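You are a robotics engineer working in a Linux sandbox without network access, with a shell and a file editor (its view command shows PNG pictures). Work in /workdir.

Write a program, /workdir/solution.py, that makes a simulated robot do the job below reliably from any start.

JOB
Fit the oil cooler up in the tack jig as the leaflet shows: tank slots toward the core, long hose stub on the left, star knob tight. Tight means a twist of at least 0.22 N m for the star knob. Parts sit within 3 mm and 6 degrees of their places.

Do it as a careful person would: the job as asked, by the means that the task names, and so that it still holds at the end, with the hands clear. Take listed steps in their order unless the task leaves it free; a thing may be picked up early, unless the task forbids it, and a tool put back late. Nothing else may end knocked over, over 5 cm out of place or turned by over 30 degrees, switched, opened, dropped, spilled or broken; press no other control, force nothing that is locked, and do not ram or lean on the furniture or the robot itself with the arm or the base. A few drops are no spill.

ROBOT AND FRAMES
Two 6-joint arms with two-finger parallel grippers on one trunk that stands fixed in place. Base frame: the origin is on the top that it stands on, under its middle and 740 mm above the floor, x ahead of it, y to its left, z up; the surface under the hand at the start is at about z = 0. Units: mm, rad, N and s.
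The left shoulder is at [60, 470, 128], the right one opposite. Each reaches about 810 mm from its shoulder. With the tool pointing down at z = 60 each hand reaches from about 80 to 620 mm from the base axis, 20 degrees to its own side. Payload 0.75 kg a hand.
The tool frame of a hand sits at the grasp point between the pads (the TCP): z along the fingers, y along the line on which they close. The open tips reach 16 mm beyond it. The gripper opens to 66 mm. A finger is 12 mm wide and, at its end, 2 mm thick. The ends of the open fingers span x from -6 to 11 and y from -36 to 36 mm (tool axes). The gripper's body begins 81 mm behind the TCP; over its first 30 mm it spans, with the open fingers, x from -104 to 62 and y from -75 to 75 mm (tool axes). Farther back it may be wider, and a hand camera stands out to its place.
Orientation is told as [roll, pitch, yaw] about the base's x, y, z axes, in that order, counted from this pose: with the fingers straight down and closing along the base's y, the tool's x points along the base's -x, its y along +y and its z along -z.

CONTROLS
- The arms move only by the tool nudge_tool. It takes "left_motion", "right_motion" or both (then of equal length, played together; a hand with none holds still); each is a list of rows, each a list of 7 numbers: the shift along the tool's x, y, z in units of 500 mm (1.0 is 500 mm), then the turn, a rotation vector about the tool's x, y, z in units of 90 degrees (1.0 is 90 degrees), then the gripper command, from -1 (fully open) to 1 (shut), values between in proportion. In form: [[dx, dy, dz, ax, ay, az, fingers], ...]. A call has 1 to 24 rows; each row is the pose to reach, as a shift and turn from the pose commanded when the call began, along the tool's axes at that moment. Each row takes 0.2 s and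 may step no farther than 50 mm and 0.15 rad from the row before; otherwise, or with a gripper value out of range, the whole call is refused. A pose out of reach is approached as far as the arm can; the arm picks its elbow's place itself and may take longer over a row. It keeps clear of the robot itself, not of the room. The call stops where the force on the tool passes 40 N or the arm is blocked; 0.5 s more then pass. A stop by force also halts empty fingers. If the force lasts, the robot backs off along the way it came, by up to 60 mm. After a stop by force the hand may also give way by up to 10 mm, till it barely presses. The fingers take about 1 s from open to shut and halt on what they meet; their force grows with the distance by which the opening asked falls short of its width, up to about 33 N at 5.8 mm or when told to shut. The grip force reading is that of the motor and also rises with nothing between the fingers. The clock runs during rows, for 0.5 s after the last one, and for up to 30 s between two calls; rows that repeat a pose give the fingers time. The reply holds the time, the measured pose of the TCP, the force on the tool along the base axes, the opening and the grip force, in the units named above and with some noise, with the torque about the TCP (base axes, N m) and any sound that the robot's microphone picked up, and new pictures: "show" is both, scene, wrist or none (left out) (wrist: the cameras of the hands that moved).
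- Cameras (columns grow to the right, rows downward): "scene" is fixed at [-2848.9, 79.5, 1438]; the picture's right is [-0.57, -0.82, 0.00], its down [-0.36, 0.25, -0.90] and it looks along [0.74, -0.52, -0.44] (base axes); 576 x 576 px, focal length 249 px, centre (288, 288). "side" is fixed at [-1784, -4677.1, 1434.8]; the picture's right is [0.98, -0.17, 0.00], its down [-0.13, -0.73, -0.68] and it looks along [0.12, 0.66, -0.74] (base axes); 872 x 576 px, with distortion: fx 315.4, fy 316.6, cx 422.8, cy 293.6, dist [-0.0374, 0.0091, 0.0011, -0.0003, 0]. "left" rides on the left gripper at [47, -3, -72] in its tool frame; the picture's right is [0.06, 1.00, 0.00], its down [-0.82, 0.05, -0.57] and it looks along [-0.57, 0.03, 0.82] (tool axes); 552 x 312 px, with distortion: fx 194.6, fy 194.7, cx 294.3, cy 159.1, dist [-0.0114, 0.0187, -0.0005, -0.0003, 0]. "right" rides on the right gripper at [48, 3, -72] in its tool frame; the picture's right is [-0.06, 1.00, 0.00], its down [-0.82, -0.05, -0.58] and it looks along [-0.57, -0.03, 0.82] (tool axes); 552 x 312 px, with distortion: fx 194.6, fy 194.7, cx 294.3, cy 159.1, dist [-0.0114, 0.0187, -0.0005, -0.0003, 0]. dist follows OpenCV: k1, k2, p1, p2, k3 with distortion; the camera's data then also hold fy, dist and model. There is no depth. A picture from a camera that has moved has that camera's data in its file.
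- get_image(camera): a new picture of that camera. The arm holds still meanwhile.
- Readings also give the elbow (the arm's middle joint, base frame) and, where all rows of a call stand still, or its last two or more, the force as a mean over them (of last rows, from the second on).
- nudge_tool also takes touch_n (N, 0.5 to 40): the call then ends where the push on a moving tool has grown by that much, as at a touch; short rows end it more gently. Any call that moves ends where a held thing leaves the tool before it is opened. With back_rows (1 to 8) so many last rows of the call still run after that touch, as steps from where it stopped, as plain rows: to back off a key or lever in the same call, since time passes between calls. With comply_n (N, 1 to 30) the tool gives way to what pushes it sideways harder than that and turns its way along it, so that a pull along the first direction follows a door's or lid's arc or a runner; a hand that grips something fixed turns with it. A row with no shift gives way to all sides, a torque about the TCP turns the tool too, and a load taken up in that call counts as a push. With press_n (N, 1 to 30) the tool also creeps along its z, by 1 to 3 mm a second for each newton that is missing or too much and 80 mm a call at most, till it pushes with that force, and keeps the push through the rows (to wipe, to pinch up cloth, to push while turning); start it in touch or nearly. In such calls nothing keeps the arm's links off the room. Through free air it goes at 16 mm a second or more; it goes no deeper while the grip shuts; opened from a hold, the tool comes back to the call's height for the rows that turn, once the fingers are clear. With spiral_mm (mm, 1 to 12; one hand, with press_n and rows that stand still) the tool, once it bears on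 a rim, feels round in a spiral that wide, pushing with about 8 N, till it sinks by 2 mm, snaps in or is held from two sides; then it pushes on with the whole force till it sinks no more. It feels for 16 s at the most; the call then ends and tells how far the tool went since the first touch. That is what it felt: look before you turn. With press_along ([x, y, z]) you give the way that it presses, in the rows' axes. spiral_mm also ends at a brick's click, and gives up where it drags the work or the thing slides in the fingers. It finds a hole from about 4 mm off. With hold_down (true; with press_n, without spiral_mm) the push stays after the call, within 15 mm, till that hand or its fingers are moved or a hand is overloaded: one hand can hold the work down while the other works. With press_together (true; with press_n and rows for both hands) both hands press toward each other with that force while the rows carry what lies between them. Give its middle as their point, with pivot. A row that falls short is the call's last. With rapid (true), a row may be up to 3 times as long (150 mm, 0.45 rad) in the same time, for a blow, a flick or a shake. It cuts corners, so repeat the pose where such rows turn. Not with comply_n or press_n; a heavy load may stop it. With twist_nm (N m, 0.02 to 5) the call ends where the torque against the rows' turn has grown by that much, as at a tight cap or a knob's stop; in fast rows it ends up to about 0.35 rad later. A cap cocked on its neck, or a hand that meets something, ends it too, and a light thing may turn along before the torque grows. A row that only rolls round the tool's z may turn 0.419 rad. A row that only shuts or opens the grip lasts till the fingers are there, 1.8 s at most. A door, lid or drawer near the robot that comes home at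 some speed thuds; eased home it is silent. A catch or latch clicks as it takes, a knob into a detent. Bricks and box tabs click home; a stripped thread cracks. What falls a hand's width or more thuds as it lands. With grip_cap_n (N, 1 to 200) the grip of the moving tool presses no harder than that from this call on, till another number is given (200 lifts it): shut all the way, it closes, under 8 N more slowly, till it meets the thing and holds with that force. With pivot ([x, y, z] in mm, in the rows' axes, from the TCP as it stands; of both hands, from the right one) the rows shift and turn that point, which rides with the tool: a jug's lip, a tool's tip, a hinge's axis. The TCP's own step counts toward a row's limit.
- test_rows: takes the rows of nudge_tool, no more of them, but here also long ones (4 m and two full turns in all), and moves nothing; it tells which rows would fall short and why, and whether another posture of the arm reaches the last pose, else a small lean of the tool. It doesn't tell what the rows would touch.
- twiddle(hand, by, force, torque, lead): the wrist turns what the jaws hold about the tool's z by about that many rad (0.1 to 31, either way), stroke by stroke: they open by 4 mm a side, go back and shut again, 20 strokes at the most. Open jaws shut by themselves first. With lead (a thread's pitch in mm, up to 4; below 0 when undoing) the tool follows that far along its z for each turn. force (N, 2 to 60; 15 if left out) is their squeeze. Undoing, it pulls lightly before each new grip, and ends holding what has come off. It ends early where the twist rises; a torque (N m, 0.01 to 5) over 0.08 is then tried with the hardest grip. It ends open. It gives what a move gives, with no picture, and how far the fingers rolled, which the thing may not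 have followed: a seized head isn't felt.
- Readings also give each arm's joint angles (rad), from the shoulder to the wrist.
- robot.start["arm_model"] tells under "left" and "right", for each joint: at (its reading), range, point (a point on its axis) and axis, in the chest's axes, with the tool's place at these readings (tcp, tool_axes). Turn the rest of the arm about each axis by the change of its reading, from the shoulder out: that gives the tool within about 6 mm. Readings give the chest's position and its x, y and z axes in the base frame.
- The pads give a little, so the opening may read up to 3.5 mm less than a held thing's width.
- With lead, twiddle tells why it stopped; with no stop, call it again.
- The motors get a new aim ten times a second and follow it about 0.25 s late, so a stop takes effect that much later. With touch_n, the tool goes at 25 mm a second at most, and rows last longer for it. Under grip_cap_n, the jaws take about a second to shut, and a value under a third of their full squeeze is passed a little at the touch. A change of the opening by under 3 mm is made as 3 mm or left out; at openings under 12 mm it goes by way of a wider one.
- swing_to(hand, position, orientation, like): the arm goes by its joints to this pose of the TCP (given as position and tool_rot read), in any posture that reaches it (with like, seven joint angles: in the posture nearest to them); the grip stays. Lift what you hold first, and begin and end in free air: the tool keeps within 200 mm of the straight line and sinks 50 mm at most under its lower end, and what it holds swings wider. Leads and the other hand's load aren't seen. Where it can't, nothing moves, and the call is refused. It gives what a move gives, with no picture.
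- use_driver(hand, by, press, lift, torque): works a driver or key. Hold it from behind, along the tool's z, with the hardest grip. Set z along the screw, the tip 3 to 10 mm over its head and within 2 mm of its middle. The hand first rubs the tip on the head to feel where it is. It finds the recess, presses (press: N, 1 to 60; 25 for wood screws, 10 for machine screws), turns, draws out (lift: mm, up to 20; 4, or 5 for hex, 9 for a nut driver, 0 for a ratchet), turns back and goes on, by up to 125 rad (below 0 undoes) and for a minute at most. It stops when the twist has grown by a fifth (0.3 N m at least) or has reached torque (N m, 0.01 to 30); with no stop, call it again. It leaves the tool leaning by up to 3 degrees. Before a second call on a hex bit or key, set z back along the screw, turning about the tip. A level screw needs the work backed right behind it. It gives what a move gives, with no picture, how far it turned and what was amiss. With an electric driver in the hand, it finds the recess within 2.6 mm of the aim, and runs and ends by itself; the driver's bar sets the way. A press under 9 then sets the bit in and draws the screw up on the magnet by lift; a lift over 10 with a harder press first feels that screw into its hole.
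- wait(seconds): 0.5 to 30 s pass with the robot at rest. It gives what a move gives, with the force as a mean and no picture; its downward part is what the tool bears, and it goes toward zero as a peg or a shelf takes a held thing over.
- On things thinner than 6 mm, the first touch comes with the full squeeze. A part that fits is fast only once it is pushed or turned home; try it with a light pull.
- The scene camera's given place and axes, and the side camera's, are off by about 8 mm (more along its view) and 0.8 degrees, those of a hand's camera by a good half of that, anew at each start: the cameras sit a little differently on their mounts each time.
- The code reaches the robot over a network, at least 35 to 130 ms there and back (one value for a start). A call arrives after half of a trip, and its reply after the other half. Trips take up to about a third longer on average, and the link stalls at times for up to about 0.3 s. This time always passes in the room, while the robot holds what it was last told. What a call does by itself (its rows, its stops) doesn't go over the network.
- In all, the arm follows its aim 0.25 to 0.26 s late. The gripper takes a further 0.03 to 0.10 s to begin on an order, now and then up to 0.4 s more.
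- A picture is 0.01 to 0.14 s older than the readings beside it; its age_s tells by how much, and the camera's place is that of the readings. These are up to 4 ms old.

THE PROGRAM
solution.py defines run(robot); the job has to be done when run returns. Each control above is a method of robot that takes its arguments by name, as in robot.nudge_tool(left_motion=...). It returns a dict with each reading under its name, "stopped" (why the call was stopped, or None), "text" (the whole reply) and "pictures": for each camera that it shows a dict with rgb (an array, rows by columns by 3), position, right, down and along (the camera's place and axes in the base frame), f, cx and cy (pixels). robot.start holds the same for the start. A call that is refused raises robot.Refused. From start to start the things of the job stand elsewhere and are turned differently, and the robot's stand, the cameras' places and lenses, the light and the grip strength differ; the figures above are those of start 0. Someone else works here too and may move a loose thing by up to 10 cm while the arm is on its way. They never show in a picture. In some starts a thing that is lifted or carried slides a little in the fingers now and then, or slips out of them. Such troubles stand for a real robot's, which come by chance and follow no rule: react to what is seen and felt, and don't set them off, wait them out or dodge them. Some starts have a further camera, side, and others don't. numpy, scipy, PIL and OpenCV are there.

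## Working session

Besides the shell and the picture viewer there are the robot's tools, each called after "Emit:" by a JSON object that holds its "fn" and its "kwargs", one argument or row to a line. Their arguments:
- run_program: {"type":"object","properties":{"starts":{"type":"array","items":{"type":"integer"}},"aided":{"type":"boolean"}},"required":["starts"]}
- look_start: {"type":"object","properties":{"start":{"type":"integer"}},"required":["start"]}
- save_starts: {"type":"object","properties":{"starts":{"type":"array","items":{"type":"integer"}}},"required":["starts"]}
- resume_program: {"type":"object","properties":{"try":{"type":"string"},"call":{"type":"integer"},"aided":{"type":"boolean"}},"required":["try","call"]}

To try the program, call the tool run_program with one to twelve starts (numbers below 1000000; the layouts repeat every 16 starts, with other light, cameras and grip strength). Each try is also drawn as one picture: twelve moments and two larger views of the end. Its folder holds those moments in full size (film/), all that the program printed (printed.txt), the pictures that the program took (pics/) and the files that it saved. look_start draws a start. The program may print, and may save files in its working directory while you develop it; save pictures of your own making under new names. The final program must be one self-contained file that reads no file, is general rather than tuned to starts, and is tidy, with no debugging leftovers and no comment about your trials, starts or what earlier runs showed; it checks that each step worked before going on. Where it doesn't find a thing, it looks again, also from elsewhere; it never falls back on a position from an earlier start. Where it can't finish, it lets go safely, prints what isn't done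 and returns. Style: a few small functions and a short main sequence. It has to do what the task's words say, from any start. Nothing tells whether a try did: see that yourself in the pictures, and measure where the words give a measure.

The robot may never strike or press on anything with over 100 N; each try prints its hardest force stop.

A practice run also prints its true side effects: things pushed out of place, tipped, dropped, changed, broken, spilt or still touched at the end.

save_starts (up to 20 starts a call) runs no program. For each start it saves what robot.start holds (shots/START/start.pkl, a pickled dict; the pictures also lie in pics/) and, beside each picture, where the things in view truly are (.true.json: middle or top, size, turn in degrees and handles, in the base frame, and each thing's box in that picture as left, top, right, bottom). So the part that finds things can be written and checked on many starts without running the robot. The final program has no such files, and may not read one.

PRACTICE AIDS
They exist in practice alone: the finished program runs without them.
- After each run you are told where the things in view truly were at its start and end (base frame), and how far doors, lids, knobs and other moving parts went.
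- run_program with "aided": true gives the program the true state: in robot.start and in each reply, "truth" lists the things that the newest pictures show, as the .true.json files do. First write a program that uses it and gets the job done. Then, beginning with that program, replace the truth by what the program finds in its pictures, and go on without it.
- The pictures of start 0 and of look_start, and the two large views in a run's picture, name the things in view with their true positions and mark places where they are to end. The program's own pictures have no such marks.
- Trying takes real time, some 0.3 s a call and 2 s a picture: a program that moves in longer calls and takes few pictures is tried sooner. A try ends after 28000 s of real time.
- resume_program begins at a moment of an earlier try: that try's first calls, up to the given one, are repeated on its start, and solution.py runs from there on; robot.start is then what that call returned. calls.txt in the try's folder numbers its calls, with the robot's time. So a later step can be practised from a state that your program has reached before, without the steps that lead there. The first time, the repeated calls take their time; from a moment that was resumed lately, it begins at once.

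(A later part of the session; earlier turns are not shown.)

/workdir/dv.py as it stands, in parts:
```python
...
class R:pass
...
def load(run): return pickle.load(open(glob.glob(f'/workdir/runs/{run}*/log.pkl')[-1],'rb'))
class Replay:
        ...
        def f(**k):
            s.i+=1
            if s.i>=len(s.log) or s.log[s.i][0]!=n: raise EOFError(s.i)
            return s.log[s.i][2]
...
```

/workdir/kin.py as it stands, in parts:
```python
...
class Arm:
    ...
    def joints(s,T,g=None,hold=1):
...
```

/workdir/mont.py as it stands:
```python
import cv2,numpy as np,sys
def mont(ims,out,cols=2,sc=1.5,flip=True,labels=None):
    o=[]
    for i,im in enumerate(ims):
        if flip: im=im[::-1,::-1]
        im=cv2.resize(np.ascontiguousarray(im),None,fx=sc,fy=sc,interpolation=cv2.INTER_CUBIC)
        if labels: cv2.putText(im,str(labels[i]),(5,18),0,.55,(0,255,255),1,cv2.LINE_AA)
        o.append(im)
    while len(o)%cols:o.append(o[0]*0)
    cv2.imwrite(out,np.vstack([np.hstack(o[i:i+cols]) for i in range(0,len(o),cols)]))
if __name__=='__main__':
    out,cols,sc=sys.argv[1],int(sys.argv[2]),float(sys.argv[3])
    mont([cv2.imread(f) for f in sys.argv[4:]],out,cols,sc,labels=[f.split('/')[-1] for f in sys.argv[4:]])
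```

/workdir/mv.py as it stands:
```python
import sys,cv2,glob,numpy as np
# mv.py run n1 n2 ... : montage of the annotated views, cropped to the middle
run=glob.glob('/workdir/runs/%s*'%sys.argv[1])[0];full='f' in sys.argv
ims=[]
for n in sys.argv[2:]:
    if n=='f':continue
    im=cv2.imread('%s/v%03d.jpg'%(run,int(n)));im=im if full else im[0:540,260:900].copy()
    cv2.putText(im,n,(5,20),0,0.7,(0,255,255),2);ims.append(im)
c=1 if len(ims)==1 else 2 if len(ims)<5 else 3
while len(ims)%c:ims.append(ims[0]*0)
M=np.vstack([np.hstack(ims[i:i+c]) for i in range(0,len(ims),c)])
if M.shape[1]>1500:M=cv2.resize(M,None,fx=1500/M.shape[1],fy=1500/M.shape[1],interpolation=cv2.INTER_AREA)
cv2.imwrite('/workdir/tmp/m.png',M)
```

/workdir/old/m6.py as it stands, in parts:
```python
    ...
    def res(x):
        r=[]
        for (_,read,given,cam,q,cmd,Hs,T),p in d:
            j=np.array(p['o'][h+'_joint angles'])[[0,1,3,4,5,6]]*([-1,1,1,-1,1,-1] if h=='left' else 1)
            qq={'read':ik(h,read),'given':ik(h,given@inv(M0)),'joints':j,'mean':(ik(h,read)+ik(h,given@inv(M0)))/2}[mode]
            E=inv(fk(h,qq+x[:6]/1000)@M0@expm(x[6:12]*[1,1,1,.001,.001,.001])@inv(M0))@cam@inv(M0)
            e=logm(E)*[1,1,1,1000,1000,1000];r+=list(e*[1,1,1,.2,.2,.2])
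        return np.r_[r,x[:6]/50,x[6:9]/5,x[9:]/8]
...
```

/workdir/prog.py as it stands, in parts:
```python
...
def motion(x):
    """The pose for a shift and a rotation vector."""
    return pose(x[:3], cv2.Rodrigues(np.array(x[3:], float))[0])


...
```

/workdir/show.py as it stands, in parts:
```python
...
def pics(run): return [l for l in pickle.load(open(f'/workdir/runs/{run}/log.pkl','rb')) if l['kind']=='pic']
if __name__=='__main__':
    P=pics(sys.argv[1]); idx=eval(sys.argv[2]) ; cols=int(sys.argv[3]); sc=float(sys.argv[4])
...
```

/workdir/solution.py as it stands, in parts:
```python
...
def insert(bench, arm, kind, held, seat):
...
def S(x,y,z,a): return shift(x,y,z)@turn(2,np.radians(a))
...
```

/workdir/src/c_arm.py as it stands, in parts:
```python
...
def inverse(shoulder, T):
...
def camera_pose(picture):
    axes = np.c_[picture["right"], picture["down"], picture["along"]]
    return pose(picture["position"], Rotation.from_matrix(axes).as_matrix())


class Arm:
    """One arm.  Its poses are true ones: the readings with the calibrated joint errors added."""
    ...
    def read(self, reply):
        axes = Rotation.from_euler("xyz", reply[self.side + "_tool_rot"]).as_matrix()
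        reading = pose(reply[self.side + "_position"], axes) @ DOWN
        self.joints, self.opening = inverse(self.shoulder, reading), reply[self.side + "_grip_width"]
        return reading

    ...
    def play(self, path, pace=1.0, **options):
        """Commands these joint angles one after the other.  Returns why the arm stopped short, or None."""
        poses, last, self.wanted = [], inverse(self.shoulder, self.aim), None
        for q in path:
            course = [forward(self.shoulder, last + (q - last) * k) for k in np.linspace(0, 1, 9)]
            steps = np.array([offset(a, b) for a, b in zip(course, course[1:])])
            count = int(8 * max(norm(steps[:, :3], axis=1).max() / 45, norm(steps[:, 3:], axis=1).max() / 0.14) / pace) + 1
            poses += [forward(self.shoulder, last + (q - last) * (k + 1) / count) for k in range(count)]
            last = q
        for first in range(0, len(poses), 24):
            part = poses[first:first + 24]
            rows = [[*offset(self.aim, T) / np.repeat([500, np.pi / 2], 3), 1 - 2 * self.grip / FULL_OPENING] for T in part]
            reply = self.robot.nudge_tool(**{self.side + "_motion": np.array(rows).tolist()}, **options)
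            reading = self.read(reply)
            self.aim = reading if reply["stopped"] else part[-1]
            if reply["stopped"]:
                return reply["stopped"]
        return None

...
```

```bash
cd /workdir && tail -n +22 runs/012_start1/notes.txt | cut -c1-220
```

```text
#40 spot foot plate left q 0.70 207 moved [-0.8 -2.1  0.4 -0.1 -0.   0.4] at [149.82 230.97   0.36] ('foot plate', [148.0, 229.0, 8.0], -147.0)
#40   err [-0.5 -6.7 -5.   1.6 -0.1  0.5] trim [-3. -2. -2. -8.  5. -0.]
#42 spot foot plate left q 0.67 207 moved [-0.2  0.2  0.1  0.   0.1 -0.1] at [150.08 230.96   0.44] ('foot plate', [148.0, 229.0, 8.0], -147.0)
#42   err [ 0.3  1.2 -0.7 -0.1  0.2 -0.1] trim [-3.  3. -4. -5.  1. -1.]
#43   down err [-1.  -1.5  0.4 -0.1 -0.3 -0.3]
#44   width 32.10 33.40
#47   held q 0.68 157 [ 0.4 -0.1 -0.9  0.   4.3  0.1] w 32.10 scene q 0.61 446 [-1.2  0.6  0.4  0.2  0.1  0.1]
#49   held q 0.71 157 [-0.  -0.   0.   0.1  0.2 -0.1] w 32.10 scene q 0.60 418 [-1.3  0.3  0.4  0.2  0.2  0.1]
#49 align foot plate [-0.1  0.7  0.1  0.1  0.4  0.3] trim [-1. -3. -4. -9.  6.  3.]
#51   held q 0.69 157 [-0.  0. -0. -0. -0.  0.] w 32.10 scene q 0.62 411 [-1.4  0.3  0.4  0.2  0.1  0.1]
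#51 align foot plate [-0.   0.2 -0.8  0.  -0.3  0. ] trim [  0.  -7.  -1. -11.   2.   7.]
#53   held q 0.68 156 [ 0.1  0.1  0.2 -0.1 -0.7 -0. ] w 32.10 scene q 0.57 330 [-1.8  0.5  0.4  0.3  0.2  0.1]
#53 SEATED [ 0.6 -0.1  0.7 -0.  -0.4  0. ] ('foot plate', [248.0, 162.0, 20.0], 90.0)
#56 after q 0.72 0.55 [-0.4 -0.3  0.  -0.   0.1  1. ] ('foot plate', [249.0, 162.0, 20.0], 91.0)
#56 FINAL foot plate [ 0.2 -0.5  0.7 -0.1 -0.4  1.1]
#60 spot foot plate right q 0.72 207 moved [-0.2  1.9  0.7  0.1 -0.1  0.7] at [ 470.89 -145.98    0.72] ('foot plate', [470.0, -144.0, 8.0], 105.0)
#60   err [ 2.1  4.  -9.  -1.4  0.8  0.6] trim [ 1.  2. -9. -6.  8.  3.]
#62 spot foot plate right q 0.73 207 moved [-0.  -0.1  0.  -0.  -0.1 -0. ] at [ 470.96 -145.97    0.77] ('foot plate', [470.0, -144.0, 8.0], 105.0)
#62   err [-0.8  0.2  0.1  0.3 -0.   0.1] trim [ 3. -1. -3. -9.  2.  4.]
#63   down err [ 2.1  0.3 -0.4 -0.1  0.2  0.2]
#64   width 32.10 33.40
#67   held q 0.80 148 [-2.1  0.1 -0.3  0.   0.6  0. ] w 32.10 scene q 0.55 528 [ 0.6 -0.3 -0.1  0.  -0.   0. ]
#69   held q 0.75 148 [-0.  -0.  -0.   0.1  0.1  0. ] w 32.10 scene q 0.58 542 [-0.2 -0.5  0.1  0.   0.1  0.1]
#69 align foot plate [-1.   0.5  0.5  0.2 -0.1 -0. ] trim [ -4.  -3.  -1.   7.   4. -10.]
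#71   held q 0.78 148 [-0.  0. -0.  0. -0.  0.] w 32.10 scene q 0.57 573 [-0.4 -0.4  0.1  0.1  0.1  0.1]
#71 align foot plate [ 0.7 -0.3 -1.4 -0.3 -0.2 -0.1] trim [-1. -5. -2.  1.  1. -6.]
#73   held q 0.77 156 [-0.3 -0.  -1.3 -0.   1.9 -0.1] w 32.10 scene q 0.57 558 [-0.2 -0.5  0.   0.1  0.1  0.1]
#73 align foot plate [-0.6  1.5  1.4  0.3  1.9 -0.1] trim [ 0. -2.  3.  5. -3. -7.]
#75   held q 0.78 156 [ 0.   0.   0.  -0.1 -0.   0.1] w 32.10 scene q 0.57 577 [-0.3 -0.3  0.2  0.1  0.1  0. ]
#75 align foot plate [-0.3 -1.1 -1.2 -0.2  0.2  0.4] trim [-1. -1. -2.  3.  4. -2.]
#77   held q 0.80 156 [ 0.  -0.   0.   0.  -0.  -0.1] w 32.10 scene q 0.56 582 [-0.3 -0.5  0.1  0.1  0.1  0.1]
#77 align foot plate [-0.2  0.2 -0.8  0.   0.  -0.1] trim [-0. -3. -3.  2.  7. -1.]
#79   held q 0.71 156 [-0.  0. -0. -0.  0.  0.] w 32.10 scene q 0.56 450 [-0.2 -0.5  0.2  0.   0.   0.1]
#79 SEATED [-0.3 -0.2  0.7 -0.1  0.2 -0.2] ('foot plate', [248.0, -62.0, 20.0], -90.0)
#82 after q 0.81 0.55 [-0.1 -0.   0.   0.   0.1  0. ] ('foot plate', [248.0, -62.0, 20.0], -90.0)
#82 FINAL foot plate [-0.4 -0.2  0.7 -0.1  0.2 -0.2]
#85 spot core left q 0.74 128 moved [-0.3  1.   2.   0.  -0.2  0. ] at [477.11 343.12   2.01] ('small core', [475.0, 343.0, 43.0], -154.0)
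#85   err [ 0.5 -3.3  0.6  0.9  0.9  0.5] trim [-2. -8.  5.  7. -3. -7.]
#87 spot core left q 0.72 127 moved [ 0.1 -0.2  0.  -0.1 -0.   0. ] at [477.23 343.     2.04] ('small core', [475.0, 343.0, 43.0], -154.0)
#87   err [ 0.1  0.   1.6 -0.1 -0.  -0. ] trim [-2. -8.  0.  7.  3. -5.]
#88   down err [ 0.   0.1 -0.6 -0.1 -0.1 -0. ]
#89   width 39.60 40
#92   held q 0.66 100 [-2.8  0.  -1.9  0.1  2.4  0.1] w 39.60 scene q 0.47 272 [-1.  -1.1 -1.   0.1 -0.1  0.1]
#94   held q 0.67 99 [-0.1 -0.  -0.1 -0.   0.2  0. ] w 39.60 scene q 0.54 265 [-1.5  0.2  0.6  0.1  0.1 -0.1]
#94 align core [-1.  -1.5  3.5  0.1  0.4 -0. ] trim [ -1. -14.  -7.  -6.   2.  -3.]
#96   held q 0.65 100 [-0.1  0.  -0.   0.  -0.1 -0. ] w 39.60 scene q 0.58 282 [-1.3  0.1  0.4  0.1 -0.   0. ]
#96 align core [-1.2 -0.3 -0.5 -0.2 -0.2 -0.1] trim [  3. -20.   1. -12.  -1.   3.]
#98   held q 0.64 100 [-0.1  0.  -0.   0.   0.1 -0. ] w 39.60 scene q 0.56 277 [-1.3  0.5  1.2  0.1 -0.1  0. ]
#98 align core [-0.8  0.7 -6.3  0.3 -0.  -0. ] trim [  3. -29.  -4.  -8.   7.   2.]
#100   held q 0.68 99 [0.1 0.  0.  0.  0.1 0. ] w 39.60 scene q 0.52 220 [-1.1  0.   0.4  0.1  0.   0.1]
#100 align core [ 1.1  1.2 -0.1  0.1 -0.1 -0.1] trim [  4. -29.  -7.  -8.   7.   2.]
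#102   held q 0.67 100 [-0.1  0.   0.   0.  -0.2 -0. ] w 39.60 scene q 0.55 264 [-1.5  0.4  1.1  0.1  0.  -0. ]
#102 align core [-0.9 -1.2  3.8 -0.1  0.  -0. ] trim [  3. -26.   4.  -9.  -2.  -1.]
#104   held q 0.64 100 [ 0.7  0.   0.2 -0.1 -0.4  0.1] w 39.60 scene q 0.51 289 [-1.4 -0.2  0.1  0.1 -0.   0.1]
#104 SEATED [ 0.5 -0.6  4.1 -0.3  0.1  0. ] ('small core', [249.0, 51.0, 59.0], 90.0)
#106   held q 0.69 99 [ 0.2  0.   0.1  0.  -0.2 -0. ] w 39.60 scene q 0.50 286 [-1.4 -0.3  0.1  0.1 -0.1  0.1]
#106 align core [ 3.5  0.6 -2.2 -0.1 -0.2  0. ] trim [  2. -18. -18. -10.   9.  -1.]
#108   held q 0.64 99 [ 0.1 -0.   0.  -0.  -0.   0. ] w 39.60 scene q 0.53 283 [-1.2 -0.3  0.1  0.  -0.   0. ]
#108 align core [-2.2 -0.3  4.5 -0.1  0.5  0.2] trim [  1. -12. -11.  -7.   8.  -1.]
#110   held q 0.65 100 [-0.3 -0.  -0.1  0.   0.  -0. ] w 39.60 scene q 0.53 289 [-1.3 -0.2  0.3  0.1 -0.1  0. ]
#110 align core [ 0.1 -0.4  0.1  0.1  0.1  0. ] trim [ -0. -10. -13.  -6.   8.  -1.]
#112   held q 0.67 99 [ 0.5 -0.   0.2 -0.  -0.1  0. ] w 39.60 scene q 0.54 287 [-1.6 -0.4  0.2 -0.  -0.  -0. ]
#112 SEATED [-1.  -0.4  0.3 -0.1 -0.   0.1] ('small core', [249.0, 49.0, 55.0], 90.0)
#115 after q 0.80 0.56 [ 0.3 -0.1  0.   0.   0.1 -0.1] ('small core', [249.0, 49.0, 55.0], 90.0)
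#115 FINAL core [-0.7 -0.4  0.3 -0.1  0.1 -0.1]
#117 spot tank left q 0.61 155 moved [-2.4  0.6  0.8 -0.1 -0.  -0.4] at [360.04 447.96   0.76] ('slotted tank', [359.0, 449.0, 38.0], -149.0)
#117    slots hidden 0.00 1.00
#117 slots 0.48 yaw -149.41 ('slotted tank', [359.0, 449.0, 38.0], -149.0)
#120 spot tank left q 0.60 157 moved [-0.8 -0.1 -0.1 -0.1 -0.1  0.1] at [360.64 448.46   0.64] ('slotted tank', [359.0, 449.0, 38.0], -149.0)
#120   err [ 0.5  1.7 -0.1 -0.   0.1  0.3] trim [ -5.  -5.  -1.  11.  -1. -10.]
#121   down err [ 0.1  0.5 -0.4 -0.  -0.   0.2]
#122   width 39.00 40
#125   held q 0.57 117 [-0.3  0.   0.5  0.1  0.3 -0. ] w 39.00 scene q 0.62 552 [-1.8  0.5  0.5  0.2  0.1  0.1]
#127   held q 0.57 116 [ 0.1  0.  -0.1  0.  -0.2 -0.1] w 39.00 scene q 0.65 506 [-1.7  0.5  0.3  0.2  0.1  0.1]
#127 align tank [-0.1 -0.2  1.6 -0.3 -0.3 -0.1] trim [  4.  -8.   1. -11.   2.   8.]
#129   held q 0.52 118 [-0.1  0.   0.5  0.   0.1  0.2] w 39.00 scene q 0.65 441 [-2.   0.4  0.5  0.2  0.   0.1]
#129 SEATED [ 0.5 -0.6  0.3 -0.2  0.2  0.2] ('slotted tank', [249.0, 150.0, 54.0], 90.0)
#132 after q 0.60 0.60 [-0.2 -0.2 -0.7  0.  -0.2  0.1] ('slotted tank', [249.0, 150.0, 54.0], 90.0)
#132 FINAL tank [ 0.3 -0.8 -0.4 -0.2 -0.1  0.2]
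#136 spot tank right q 0.63 155 moved [-1.7 -1.  -0.8  0.   0.1  0.3] at [ 348.54 -204.5    -0.82] ('slotted tank', [349.0, -204.0, 38.0], -29.0)
#136    slots hidden 0.00 1.00
#136 slots 0.00 yaw -29.24 ('slotted tank', [349.0, -204.0, 38.0], -29.0)
#138 spot tank right q 0.78 156 moved [ 0.2 -0.1 -0.2 -0.  -0.1 -0. ] at [ 348.66 -204.69   -1.05] ('slotted tank', [349.0, -204.0, 38.0], -29.0)
#138   err [-1.1  0.3 -0.6 -0.1 -0.2  0.2] trim [-0.  3. -6. -8.  5.  1.]
#139   down err [ 0.7 -0.8  0.6  0.  -0.1 -0.1]
#140   width 39.00 40
#142   held q 0.61 114 [ 0.5 -0.   2.3 -0.1  0.  -0.1] w 39.00 scene q 0.65 591 [-0.4 -0.   0.1  0.2  0.   0.1]
#144   held q 0.60 114 [ 0.1 -0.1 -0.1 -0.1 -0.1  0.1] w 39.00 scene q 0.65 521 [-0.4  0.   0.1  0.1  0.1  0. ]
#144 align tank [-0.2  0.9  0.2 -0.3  0.   0.2] trim [-0. -3. -3.  1.  5. -3.]
#146   held q 0.60 114 [-0.  -0.  -0.1 -0.  -0.   0.1] w 39.00 scene q 0.64 516 [-0.4  0.1  0.1  0.2  0.   0.1]
#146 align tank [-0.5 -1.2 -1.   0.1 -0.2  0.3] trim [-5. -7. -0.  6.  2. -6.]
#148   held q 0.61 114 [ 0. -0.  0. -0. -0. -0.] w 39.00 scene q 0.64 523 [-0.4  0.   0.1  0.1  0.   0.1]
#148 align tank [-0.6  1.2  0.4 -0.1  0.1 -0.3] trim [-2. -9.  4.  3.  2. -6.]
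#150   held q 0.60 114 [-0.   0.  -0.  -0.   0.   0.1] w 39.00 scene q 0.65 521 [-0.3  0.1  0.2  0.1  0.1  0.1]
#150 align tank [ 0.1 -1.   0.9  0.  -0.2  0.4] trim [-5. -9.  7.  5. -4. -4.]
#152   held q 0.61 114 [ 0.  -0.  -0.  -0.  -0.   0.1] w 39.00 scene q 0.64 533 [-0.2  0.   0.1  0.1  0.1  0.1]
#152 align tank [1.1 0.5 0.6 0.1 0.1 0.1] trim [-4. -4.  1.  6. -1. -2.]
#154   held q 0.56 114 [ 0.6 -0.   0.3 -0.  -0.5 -0.1] w 39.00 scene q 0.62 412 [-0.3  0.1 -0.   0.2  0.   0.1]
#154 SEATED [-0.5  0.5 -0.   0.2 -0.2 -0.1] ('slotted tank', [249.0, -49.0, 54.0], -90.0)
#157 after q 0.66 0.60 [ 0.1  0.  -0.8 -0.  -0.3 -0.1] ('slotted tank', [249.0, -49.0, 54.0], -90.0)
#157 FINAL tank [-0.4  0.6 -0.8  0.2 -0.4 -0.2]
#160 spot lid left q 0.63 112 moved [ 1.5  1.1  1.2 -0.   0.1  0.1] at [342.   292.58   1.23] ('tank lid', [340.0, 292.0, 6.0], 108.0)
#160   err [-1.3  0.3 -1.2  0.3 -0.5  0.3] trim [-1.  1. -2.  2. -0. -6.]
#161   down err [-0.9  1.1  1.5  0.   0.2 -0.3]
#162   width 39.30 40
#164   held q 0.46 90 [-0.1 -0.3  2.3 -0.1  0.8 -0.4] w 39.30 scene q 0.62 622 [-1.8  0.7  0.3  0.2  0.1  0.1]
#166   held q 0.41 91 [-1.3  0.1 -2.  -0.  -1.2  0.1] w 39.30 scene q 0.61 630 [-1.8  0.5  0.4  0.3  0.   0.1]
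#166 align lid [-1.7 -0.4 -1.9  0.2 -1.5  0.1] trim [ -1. -11.   4. -10.  -0.   0.]
#168   held q 0.40 91 [-0.2  0.1 -0.3  0.1  0.4  0.1] w 39.30 scene q 0.59 619 [-1.9  0.6  0.5  0.2  0.1  0. ]
#168 align lid [-0.2  1.1 -0.7  0.   0.7 -0.1] trim [-1. -7. -3. -7.  6. -3.]
#170   held q 0.44 89 [ 0.9  0.1  0.9  0.   1.5 -0. ] w 39.30 scene q 0.62 620 [-1.9  0.4  0.4  0.2  0.1  0. ]
#170 align lid [-0.6  0.2  1.7  0.   1.4  0.3] trim [  1. -11.   5.  -8.   1.   5.]
#172   held q 0.43 90 [-0.2 -0.  -0.4  0.   0.4 -0.1] w 39.30 scene q 0.59 633 [-1.8  0.6  0.4  0.2  0.1  0.1]
#172 align lid [ 1.2  0.5 -0.8 -0.   0.4 -0.5] trim [ 2. -7. -2. -9.  3.  1.]
#174   held q 0.44 90 [-0.2  0.  -0.3 -0.   0.5 -0. ] w 39.30 scene q 0.59 656 [-1.7  0.7  0.4  0.2  0.2  0.1]
#174 align lid [-0.6  1.  -0.2  0.   0.2 -0.1] trim [  6.  -8.   0. -11.   1.   4.]
#176   held q 0.51 91 [-0.1 -0.1 -0.1 -0.   0.3 -0.1] w 39.30 scene q 0.61 574 [-1.8  0.5  0.3  0.2 -0.   0.1]
#176 SEATED [-1.  -0.6  0.3 -0.2  1.1 -0.2] ('slotted tank', [249.0, 149.0, 54.0], 90.0)
#179 after q 0.55 0.58 [ 0.5  0.2 -0.8 -0.  -0.1  0.8] ('slotted tank', [249.0, 149.0, 54.0], 90.0)
#179 FINAL lid [-0.4 -0.5 -0.5 -0.3  1.   0.6]
#182 spot lid left q 0.57 112 moved [ 0.5  1.7  1.3 -0.1 -0.  -0.2] at [391.21  97.03   1.31] ('tank lid', [389.0, 97.0, 6.0], 36.0)
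#182   err [-2.  -2.6  0.9  0.1  0.3 -0.4] trim [ -1. -11.   6.  -5.  -1.  -3.]
#184 spot lid left q 0.58 112 moved [ 0.2  0.2 -0.   0.  -0.   0.1] at [391.25  97.26   1.27] ('tank lid', [389.0, 97.0, 6.0], 36.0)
#184   err [-1.2  0.8  1.5 -0.2  0.3 -0.3] trim [ -6. -13.   4.  -1.  -1.  -2.]
#185   down err [-0.7 -0.5 -2.3  0.1 -0.3  0.1]
#186   width 39.30 40
#188   held q 0.53 91 [ 0.4  0.  -2.3 -0.   0.3  0. ] w 39.30 scene q 0.60 555 [0.  0.7 0.2 0.  0.4 0.1]
#190   held q 0.53 91 [-0.1 -0.  -0.1 -0.   0.1 -0. ] w 39.30 scene q 0.57 567 [0.3 0.7 0.3 0.1 0.3 0.1]
#190 align lid [-0.4 -0.  -0.3 -0.1  0.3  0.4] trim [  1. -35.  26. -12. -16.   2.]
#192   held q 0.46 91 [ 0.2 -0.1 -0.4 -0.  -0.8  0.1] w 39.30 scene q 0.64 548 [0.5 0.6 0.4 0.1 0.3 0.2]
#192 SEATED [ 0.1  0.4  2.6  0.3 -1.7 -0.2] ('slotted tank', [249.0, -49.0, 54.0], -90.0)
#194   held q 0.53 91 [-0.1  0.1  0.4 -0.   0.5  0. ] w 39.30 scene q 0.58 565 [0.4 0.8 0.3 0.1 0.3 0.2]
#194 align lid [-1.7  0.7  3.6  0.1  0.  -0.1] trim [ -2. -16.   2. -11.  -1.  -4.]
#196   held q 0.52 91 [-0.   0.   0.   0.   0.2 -0. ] w 39.30 scene q 0.59 580 [0.2 0.7 0.3 0.1 0.4 0.1]
#196 align lid [ 0.8  0.5  4.  -0.1 -0.1 -0.1] trim [ -3. -19.  22.  -7. -14.  -7.]
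#198   held q 0.48 91 [-0.1 -0.  -0.1 -0.   0.1  0. ] w 39.30 scene q 0.67 536 [ 0.2  0.7 -0.   0.1  0.4  0.2]
#198 align lid [ 0.3 -0.3 -4.6 -0.1  0.4 -0.1] trim [ -3. -26.  17.  -7.  -7.  -6.]
#200   held q 0.61 91 [ 0.1 -0.  -0.1 -0.  -0.1 -0. ] w 39.30 scene q 0.62 513 [-0.   0.5 -0.1  0.1  0.5  0.2]
#200 SEATED [ 0.3  0.2 -0.1  0.1 -0.5 -0.1] ('slotted tank', [249.0, -49.0, 54.0], -90.0)
#203 after q 0.60 0.56 [ 0.9 -0.1 -1.   0.   0.1  0.1] ('slotted tank', [249.0, -49.0, 54.0], -90.0)
#203 FINAL lid [ 1.2  0.1 -1.1  0.2 -0.4 -0. ]
#206 spot long hose stub left q 0.53 91 moved [-1.2  1.4  0.7  0.   0.  -0. ] at [244.65 300.     0.68] ('long hose stub', [243.0, 299.0, 22.0], 146.0)
#206   err [ 2.3 -0.3  0.   0.2 -0.9 -0.3] trim [ 0. -1. -5. -8.  5.  3.]
#207   down err [-1.2 -0.1  0.4 -0.   0.2  0.1]
#208   width 17.40 18.80
#210   held q 0.44 57 [ 0.7 -0.1  1.2 -0.1  0.5  0. ] w 17.40 scene q 0.64 535 [-1.4  0.5  0.3  0.2 -0.   0.1]
#212   held q 0.66 58 [-0.2 -0.1  0.  -0.   0.3 -0. ] w 17.40 scene q 0.62 522 [-1.3  0.4  0.3  0.2  0.   0.1]
#212 align long hose stub [-0.6 -0.1 -0.8 -0.1  0.4  0.2] trim [ 2. -6. -3. -7.  8.  4.]
#214   held q 0.60 57 [-0.1  0.   0.   0.1  0.2  0. ] w 17.40 scene q 0.65 501 [-1.5 -0.1  0.3 -0.  -0.  -0. ]
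#214 SEATED [ 0.  -0.5  0.2 -0.3  0.2  0.2] ('tank lid', [250.0, 149.0, 92.0], 91.0)
#217 after q 0.44 0.60 [ 0.2 -0.2  0.   0.1 -0.1  0. ] ('tank lid', [250.0, 149.0, 92.0], 91.0)
#217 FINAL long hose stub [ 0.2 -0.7  0.2 -0.2  0.1  0.2]
#220 spot short boss right q 0.55 66 moved [ 0.  -0.2 -1.  -0.  -0.  -0. ] at [ 483.29 -247.76   -0.97] ('short threaded boss', [482.0, -246.0, 12.0], -165.0)
#220   err [-0.   0.8  0.4 -0.9 -0.1  0.4] trim [  1.  -4.  -4. -10.   6.   1.]
#221   down err [ 0.3  1.4 -0.4 -0.3  0.3  0.1]
#222   width 24.90 26
#224   held q 0.55 45 [ 0.3  0.1  2.  -0.1  0.3  0. ] w 24.90 scene q 0.58 614 [-0.   0.6  0.5  0.2 -0.   0.2]
#226   held q 0.54 45 [ 0.1 -0.  -0.3 -0.  -0.5  0. ] w 24.90 scene q 0.59 589 [-0.3  0.4  0.6  0.2 -0.   0.2]
#226 align short boss [ 1.2  1.2  0.8  0.2 -0.6  0.1] trim [-2. -3. -0.  7.  1. -5.]
#228   held q 0.54 45 [ 0.1  0.  -0.3 -0.  -0.5  0. ] w 24.90 scene q 0.59 560 [-0.2  0.3  0.6  0.2 -0.   0.2]
#228 align short boss [ 0.6 -0.2 -1.7  0.1 -0.4  0.1] trim [-2. -1. -9.  7.  8. -3.]
#230   held q 0.57 45 [ 0.  -0.  -0.1  0.  -0.2  0. ] w 24.90 scene q 0.58 505 [-0.4  0.3  0.3  0.2  0.1  0.1]
#230 SEATED [-1.5 -0.9 -0.6 -0.2 -0.3  0. ] ('slotted tank', [249.0, -49.0, 54.0], -90.0)
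#233 after q 0.39 0.55 [ 0.2 -0.  -0.1 -0.   0.   0. ] ('slotted tank', [249.0, -49.0, 54.0], -90.0)
#233 FINAL short boss [-1.3 -1.  -0.7 -0.3 -0.3  0.1]
#235 spot strap right q 0.80 175 moved [-0.8 -0.5  0.4  0.   0.3  0. ] at [398.84 -81.69   0.39] ('hold-down strap', [397.0, -81.0, 5.0], -172.0)
#235   err [-1.8 -0.6  0.5 -0.6 -0.1 -0.1] trim [ -1. -11.  10.  -4.  -2.   3.]
#236   down err [ 0.3 -0.2 -2.  -0.2 -0.3  0.3]
#237   width 25.80 26
#239   held q 0.66 155 [ 0.5  0.1 -4.9  0.   0.6  0.3] w 25.80 scene q 0.53 657 [-0.1  0.7  0.3  0.   0.2  0.1]
#241   held q 0.66 155 [-0.   0.  -0.1  0.   0.   0. ] w 25.80 scene q 0.52 652 [-0.3  0.5  0.3  0.   0.1  0. ]
#241 align strap [ 0.6  0.4  0.4 -0.1  0.2  0.1] trim [ -2. -24.   8.   1.  -7.   0.]
#243   held q 0.67 155 [-0.  0. -0.  0.  0. -0.] w 25.80 scene q 0.54 660 [-0.2  0.3  0.2 -0.   0.1  0.1]
#243 align strap [-0.7  0.7 -2.3 -0.1  0.1 -0. ] trim [ -4. -26.   4.   0.  -3.  -2.]
#245   held q 0.66 155 [ 0.1 -0.  -0.1  0.   0.2 -0. ] w 25.80 scene q 0.53 644 [-0.2  0.2  0.1 -0.   0.1  0.1]
#245 align strap [ 0.8 -0.3  2.6 -0.  -0.2  0. ] trim [ -5. -23.   6.   8.  -5.  -1.]
#247   held q 0.67 155 [-0.   0.   0.   0.  -0.1  0. ] w 25.80 scene q 0.52 647 [-0.2  0.3  0.3 -0.   0.2  0.1]
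#247 align strap [ 0.6 -1.2 -0.2  0.1  0.   0.1] trim [ -2. -15.  -9.   3.   4.   2.]
#249   held q 0.69 155 [-0.   0.   0.   0.1 -0.   0. ] w 25.80 scene q 0.52 651 [-0.4  1.1  0.4  0.2  0.2  0.1]
#249 align strap [-0.  -0.6  8.1  0.8 -0.4 -0.3] trim [-3. -8.  4.  8. -6. -1.]
#251   held q 0.64 155 [-0.   0.  -0.1  0.  -0.  -0.1] w 25.80 scene q 0.53 694 [0.  0.7 0.1 0.1 0.1 0.1]
#251 SEATED [ 0.2  0.8  1.2  0.4  0.2 -0.4] ('hold-down strap', [281.0, 51.0, 104.0], -90.0)
#254 after q 0.70 0.52 [-0.1 -0.5 -1.5  0.  -0.3 -0.2] ('hold-down strap', [281.0, 51.0, 103.0], -91.0)
#254 FINAL strap [ 0.1  0.4 -0.2  0.4 -0.1 -0.6]
#258 spot star knob right q 0.49 86 moved [-1.7  0.4 -0.6 -0.  -0.1  0.4] at [ 315.98 -290.04   -0.59] ('star knob', [317.0, -288.0, 14.0], -134.0)
#258   err [ 1.6 -1.5 -1.3  0.8  0.9  0.9] trim [  2.   3.  -7. -14.   8.   6.]
#260 spot star knob right q 0.48 86 moved [-0.2  0.1 -0.3 -0.   0.  -0.3] at [ 315.75 -290.11   -0.87] ('star knob', [317.0, -288.0, 14.0], -134.0)
#260   err [ 0.   1.5 -0.3 -0.3  0.1 -0.4] trim [ 3.  4. -8. -7. 10.  5.]
#261   down err [ 2.1 -1.3  0.6  0.4 -0.2 -0. ]
#262   width 36.60 38
```

```bash
cd /workdir && cat > t6.py <<'E'
from dv import *
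def commands(log):
    """yields (index, side, [joint commands], reading joints, t)"""
    r=R();r.start=log[0][2];A={s:Arm(r,s) for s in('left','right')}
    for i,(n,k,o) in enumerate(log):
        if n=='nudge_tool':
            s='left' if 'left_motion' in k else 'right';a=A[s]
            P=[a.aim@motion(np.array(row[:6])*np.repeat([500,np.pi/2],3)) for row in k[s+'_motion']]
            rd=a.read(o);a.aim=rd if o['stopped'] else P[-1]
            j=np.array(o[s+'_joint angles'] if s+'_joint angles' in o else o[s+'_joint_angles'])
            yield i,s,np.array([inverse(a.shoulder,T) for T in P]),a.joints.copy(),j,o
if __name__=='__main__':
    log=load(sys.argv[1]);prev={}
    print([k for k in log[1][2]])
    for i,s,C,q,j,o in commands(log):
        if int(sys.argv[2])<=i<=int(sys.argv[3]):
            p=prev[s];f=lambda x:' '.join('%4d'%v for v in (x*1000).round())
            print(i,s[0],len(C),'back-prev',f(C[-4]-p) if len(C)>3 else '','| cmd-prev',f(C[-1]-p),'| moved',f(q-p),'| cmd-q',f(C[-1]-q))
        prev[s]=q
E
python3 t6.py 012 90 112; python3 t6.py 012 140 152 | tail -n +2; python3 t6.py 012 238 250| tail -n +2; sed -n 90,100p runs/012_start1/calls.txt | cut -c1-200
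```

```text
['stopped', 'text', 't', 'left_position', 'left_tool_rot', 'left_ft_force', 'left_wrist_torque', 'left_grip_width', 'left_finger_force', 'left_joint angles', 'left_elbow', 'right_position', 'right_tool_rot', 'right_ft_force', 'right_wrist_torque', 'right_grip_width', 'right_finger_force', 'right_joint angles', 'right_elbow', "left joints allow a turn about the tool's z of", 'chest position', 'chest axes', 'head pan, tilt', 'truth', 'pictures']
90 l 24 back-prev -914   88 -632    0  540 1114 | cmd-prev -914   60 -433    0  370 1114 | moved -917   94 -442    5  379 1114 | cmd-q    3  -34    9   -5   -9    0
91 l 6 back-prev   -5  -47  139  -15 -145   -9 | cmd-prev    5  -19  159   -1 -163    3 | moved    2   -9  165    6 -165   -3 | cmd-q    3  -10   -6   -6    2    6
93 l 5 back-prev  -10  -14  -64  -18   53   -5 | cmd-prev    0   14  -44   -4   35    7 | moved   -1   17  -46   -2   41    7 | cmd-q    1   -4    2   -2   -5    0
95 l 5 back-prev  -14  -30   -8  -11    7  -17 | cmd-prev   -4   -2   12    3  -11   -5 | moved   -8    8    2   10   -4  -11 | cmd-q    4  -10   10   -7   -8    6
97 l 5 back-prev   -2  -45   -1  -27    6   -4 | cmd-prev    8  -17   19  -13  -12    8 | moved    4    2   14  -10  -12    4 | cmd-q    4  -19    5   -3    1    4
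99 l 5 back-prev   -7  -55  -24  -11   32  -10 | cmd-prev    3  -27   -4    3   14    2 | moved   -2   -7   -6    6   14   -3 | cmd-q    5  -19    2   -3    1    5
101 l 5 back-prev   -4  -45  -23  -17   18   -7 | cmd-prev    6  -17   -3   -3    0    5 | moved    2    0  -16    1    9    3 | cmd-q    4  -17   13   -4   -9    2
103 l 16 back-prev    3    0  105   -4 -116   -2 | cmd-prev    3    2  110   -4 -123   -2 | moved    1    5   98    0 -111   -4 | cmd-q    3   -3   12   -4  -12    2
105 l 5 back-prev   -5  -43  -26  -22   30   -7 | cmd-prev    5  -15   -6   -8   12    5 | moved    2   -7    2   -3   10    2 | cmd-q    3   -8   -8   -5    2    2
107 l 5 back-prev   -7  -29  -48  -22   29   -9 | cmd-prev    3   -1  -28   -8   11    3 | moved    1    2  -27   -7   11    2 | cmd-q    2   -3   -2   -1    0    2
109 l 5 back-prev   -8  -26  -13  -13   14   -8 | cmd-prev    2    2    7    1   -4    4 | moved    1    2   11    2   -4    3 | cmd-q    1    0   -4   -1    1    2
111 l 7 back-prev   -1    8   15    1  -26   -1 | cmd-prev   -1   10   21    1  -33   -1 | moved   -2   10   15    1  -25   -2 | cmd-q    1    0    6    0   -8    1
140 r 5 back-prev    4   10    4   -5    0    7 | cmd-prev    4   10    4   -5    0    7 | moved   -1   -1    4    1   -5   -1 | cmd-q    4   11    0   -6    6    8
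141 r 23 back-prev  380  126 -393  -20  254 1445 | cmd-prev  390  154 -373   -6  236 1457 | moved  392  143 -372  -14  236 1462 | cmd-q   -1   10   -1    9    0   -5
143 r 5 back-prev   -4   25  -54    8    4  -19 | cmd-prev    6   53  -34   22  -14   -7 | moved    2   44  -35   18  -15   -9 | cmd-q    3    9    1    5    1    2
145 r 5 back-prev   -2  -22  -13  -14   14   -1 | cmd-prev    8    6    7    0   -4   11 | moved   10    1    3  -10   -1   13 | cmd-q   -2    5    5   10   -3   -2
147 r 5 back-prev  -17  -26  -13    0   14  -15 | cmd-prev   -7    2    7   14   -4   -3 | moved   -8   -1   -2    7   -1   -1 | cmd-q    1    3    9    7   -3   -2
149 r 5 back-prev   -6  -27   -6   -9   13  -15 | cmd-prev    4    1   14    5   -5   -3 | moved    6   -2    2   -4    4   -4 | cmd-q   -2    3   12    9   -9    1
151 r 5 back-prev  -15  -24   -5   -4    3   -8 | cmd-prev   -5    4   15   10  -15    4 | moved   -4   -5    9    0   -9    1 | cmd-q   -1    9    6   10   -5    3
238 r 24 back-prev  320  -27 -394  -73  222 -1162 | cmd-prev  330  -55 -374  -59  204 -1150 | moved  330  -28 -374  -65  208 -1150 | cmd-q    0  -28    0    6   -3    0
240 r 5 back-prev   -9   -9  -14  -10    0   -7 | cmd-prev    1  -37    6    4  -18    5 | moved   -1   -1  -11    0   -4    0 | cmd-q    1  -36   17    4  -15    5
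242 r 5 back-prev   -7  -17   15  -13   -8   -2 | cmd-prev    3  -45   35    1  -26   10 | moved    3   -8   24   -2  -17    7 | cmd-q    0  -37   11    3   -9    3
244 r 5 back-prev  -11  -13   -9  -11   11  -10 | cmd-prev   -1  -41   11    3   -7    2 | moved    0   -6   -4   -8    5   -3 | cmd-q   -1  -35   14   11  -12    4
246 r 5 back-prev  -11   -8    3    1   -1   -5 | cmd-prev   -1  -36   23   15  -19    7 | moved   -3  -11   27    9  -18    0 | cmd-q    2  -25   -4    6   -1    7
248 r 5 back-prev   -6   14  -44   -9   29   -3 | cmd-prev    4  -14  -24    5   11    9 | moved    3    5  -36   -6   24    5 | cmd-q    1  -19   12   10  -13    4
250 r 16 back-prev    0  -18  137   14 -121   22 | cmd-prev    0  -18  145   14 -129   24 | moved   -2   -3  127    7 -113   23 | cmd-q    2  -15   18    7  -16    1
90 200.0 s nudge_tool
91 201.8 s nudge_tool
92 201.9 s get_image
93 204.7 s nudge_tool
94 204.8 s get_image
95 207.7 s nudge_tool
96 207.8 s get_image
97 210.9 s nudge_tool
98 211.0 s get_image
99 214.0 s nudge_tool
100 214.2 s get_image
```

```bash
cd /workdir && cat > t7.py <<'E'
from t6 import *
log=load('012');D=[];cam=[]
r=R();r.start=log[0][2];A={s:Arm(r,s) for s in('left','right')}
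for i,s,C,q,j,o in commands(log):
    j=j[[0,1,3,4,5,6]]
    if log[i+1][0]=='get_image' if i+1<len(log) else 0:
        p=log[i+1][2]['pictures'][s];qc=inverse(A[s].shoulder,camera_pose(p)@inv(A[s].given_mount))
        D.append((s=='left',*(j-q),*(j-qc),q[2]))
        if i in (93,95,97,99,101,240,242,244,246,248):print(i,j,(j-q)*1000,(j-qc)*1000)
D=np.array(D)
for l in(0,1):
  for lo,hi in((0,.9),(.9,3)):
    m=(D[:,0]==l)&(D[:,-1]>lo)&(D[:,-1]<hi);print(l,lo,m.sum(),D[m,1:13].mean(0)*1000,'\n   sd',D[m,1:13].std(0)*1000)
print(log[93][2]['text'])
E
python3 t7.py
```

```text
93 [ 1.18  0.51  1.16 -0.04  1.53 -0.45] [2356.33    2.43   -3.65  -69.75    2.63 -901.51] [2356.8     4.23   -8.14  -70.86    4.68 -901.86]
95 [ 1.19  0.52  1.16 -0.04  1.52 -0.44] [2373.56    3.32   -3.73  -89.84    2.39 -878.56] [2374.42    5.02   -7.26  -91.84    2.86 -878.63]
97 [ 1.18  0.52  1.18 -0.04  1.51 -0.44] [2366.02    1.51   -2.71  -69.75    0.54 -886.  ] [2366.86    3.36   -5.57  -72.59    1.77 -883.91]
99 [ 1.19  0.51  1.17 -0.04  1.52 -0.44] [2369.9     1.58   -1.88  -80.36    0.97 -882.34] [2370.96    4.28   -5.77  -82.14    2.34 -882.42]
101 [ 1.18  0.51  1.15 -0.04  1.53 -0.45] [2365.68    1.92   -3.11  -83.51    1.1  -888.08] [2366.34    5.02   -7.89  -84.99    2.25 -888.31]
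240 [ 1.26  0.78  0.64 -0.23  1.66 -1.92] [-0.14  0.28  0.85  1.11 -1.35 -1.99] [-3.66  2.15 -3.37  2.32  1.32 -5.84]
242 [ 1.26  0.77  0.66 -0.23  1.64 -1.91] [ 0.65  1.29 -3.55  0.55 -0.17 -1.66] [-3.23  0.84 -3.53  2.6  -0.49 -5.86]
244 [ 1.26  0.76  0.66 -0.24  1.64 -1.92] [ 0.79 -0.2  -0.69 -0.15 -2.29 -0.86] [-3.5   1.73 -4.06  2.22 -1.07 -5.74]
246 [ 1.26  0.76  0.68 -0.23  1.63 -1.92] [-0.6   3.95 -5.78  0.31  1.7  -1.58] [-3.87  1.45 -2.38  2.22 -1.24 -5.44]
248 [ 1.26  0.76  0.65 -0.24  1.65 -1.91] [-0.07  1.01 -0.88 -0.94 -1.35  0.84] [-3.82  0.83 -2.31  1.59 -0.11 -4.22]
0 0 8 [-0.09  1.59 -2.64 -0.08 -0.04 -1.29 -3.88  1.43 -3.3   2.09  0.06 -5.5 ] 
   sd [0.51 1.28 2.16 0.66 1.45 1.11 0.49 0.59 1.01 0.41 1.02 0.67]
0 0.9 38 [ 0.09  1.84 -2.2  -0.36  0.87 -0.71 -2.53  0.14  0.09  0.8  -0.57 -4.43] 
   sd [0.68 0.71 0.86 0.97 1.07 1.   0.96 2.67 4.08 0.78 2.05 1.31]
1 0 8 [2444.26    1.1    -0.73  -43.49   -0.85 5477.38 2443.19    3.89   -6.28  -42.73    3.96 5476.01] 
   sd [6.42 1.33 1.64 8.05 1.37 6.81 6.36 0.72 1.16 8.25 1.05 6.73]
1 0.9 52 [1872.89    1.73   -2.24  -58.76    0.94 -508.45 1873.46    3.2    -4.85  -60.24    2.15 -508.01] 
   sd [ 665.96    0.84    1.21   99.72    1.19 1403.24  666.45    1.37    1.77   99.98    1.06 1402.8 ]
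t: 204.7
left_position: [252.2, 23.8, 133.9]
left_tool_rot: [0.009, 0.061, -1.63]
left_ft_force: [0.2, -0.6, -1.7]
left_mean force: [-0.48, 0.52, -2.66]
left_wrist_torque: [0.01, 0.15, 0.05]
left_grip_width: 39.6
left_finger_force: 30.5
left_joint angles: [1.178, 0.506, 0.0, 1.159, -0.035, 1.529, -0.452]
left_elbow: [135.9, 288.0, 362.1]
right_position: [237.4, -434.9, 282.0]
right_tool_rot: [-0.005, 0.348, 0.227]
right_ft_force: [1.4, 0.2, -0.4]
right_mean force: [1.12, 0.41, 0.5]
right_wrist_torque: [-0.05, 0.0, -0.02]
right_grip_width: 42.3
right_finger_force: 0.1
right_joint angles: [0.208, -0.354, 0.0, 1.792, -0.012, 2.053, -0.024]
right_elbow: [13.1, -479.8, 430.1]
left joints allow a turn about the tool's z of: [2.618, -3.491]
chest position: [0.0, 0.1, 127.8]
chest axes: [[1.0, 0.0, 0.0], [0.0, 1.0, 0.0], [0.0, 0.0, 1.0]]
head pan, tilt: [0.183, 1.112]
```

```bash
cd /workdir && python3 mv.py 012 117 136 164 166 170 212 226 241 260 && cat > t8.py <<'E'
# replays a run with its own code and stores the bench state before each take
import sys,importlib.util,glob,pickle,os
sys.path.insert(0,'/workdir')
from dv import Replay
run=glob.glob('/workdir/runs/%s*'%sys.argv[1])[0]
sp=importlib.util.spec_from_file_location('sol',run+'/solution.py');m=importlib.util.module_from_spec(sp);sp.loader.exec_module(m)
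os.chdir('/workdir/tmp');S={}
def state(b): return dict(arms=[{k:v for k,v in a.__dict__.items() if k!='robot'} for a in b.arms],jig=b.jig,leaflet=(b.leaflet.edges,b.leaflet.solids),loose=[(p.kind.name,p.pose,p.read) for p in b.loose],fitted=[(p.kind.name,p.pose,p.read) for p in b.fitted])
old=m.choose
def choose(b,*a):
    S[len(m.LOG)-1]=pickle.loads(pickle.dumps(state(b)));return old(b,*a)
m.choose=choose;m.shown=lambda *a:0
m.run(Replay(sys.argv[1]));pickle.dump(S,open(run+'/states.pkl','wb'));print(list(S))
E
python3 t8.py 012 | tail -1
```

```text
[38, 56, 82, 115, 117, 132, 136, 157, 179, 203, 217, 233, 254]
```

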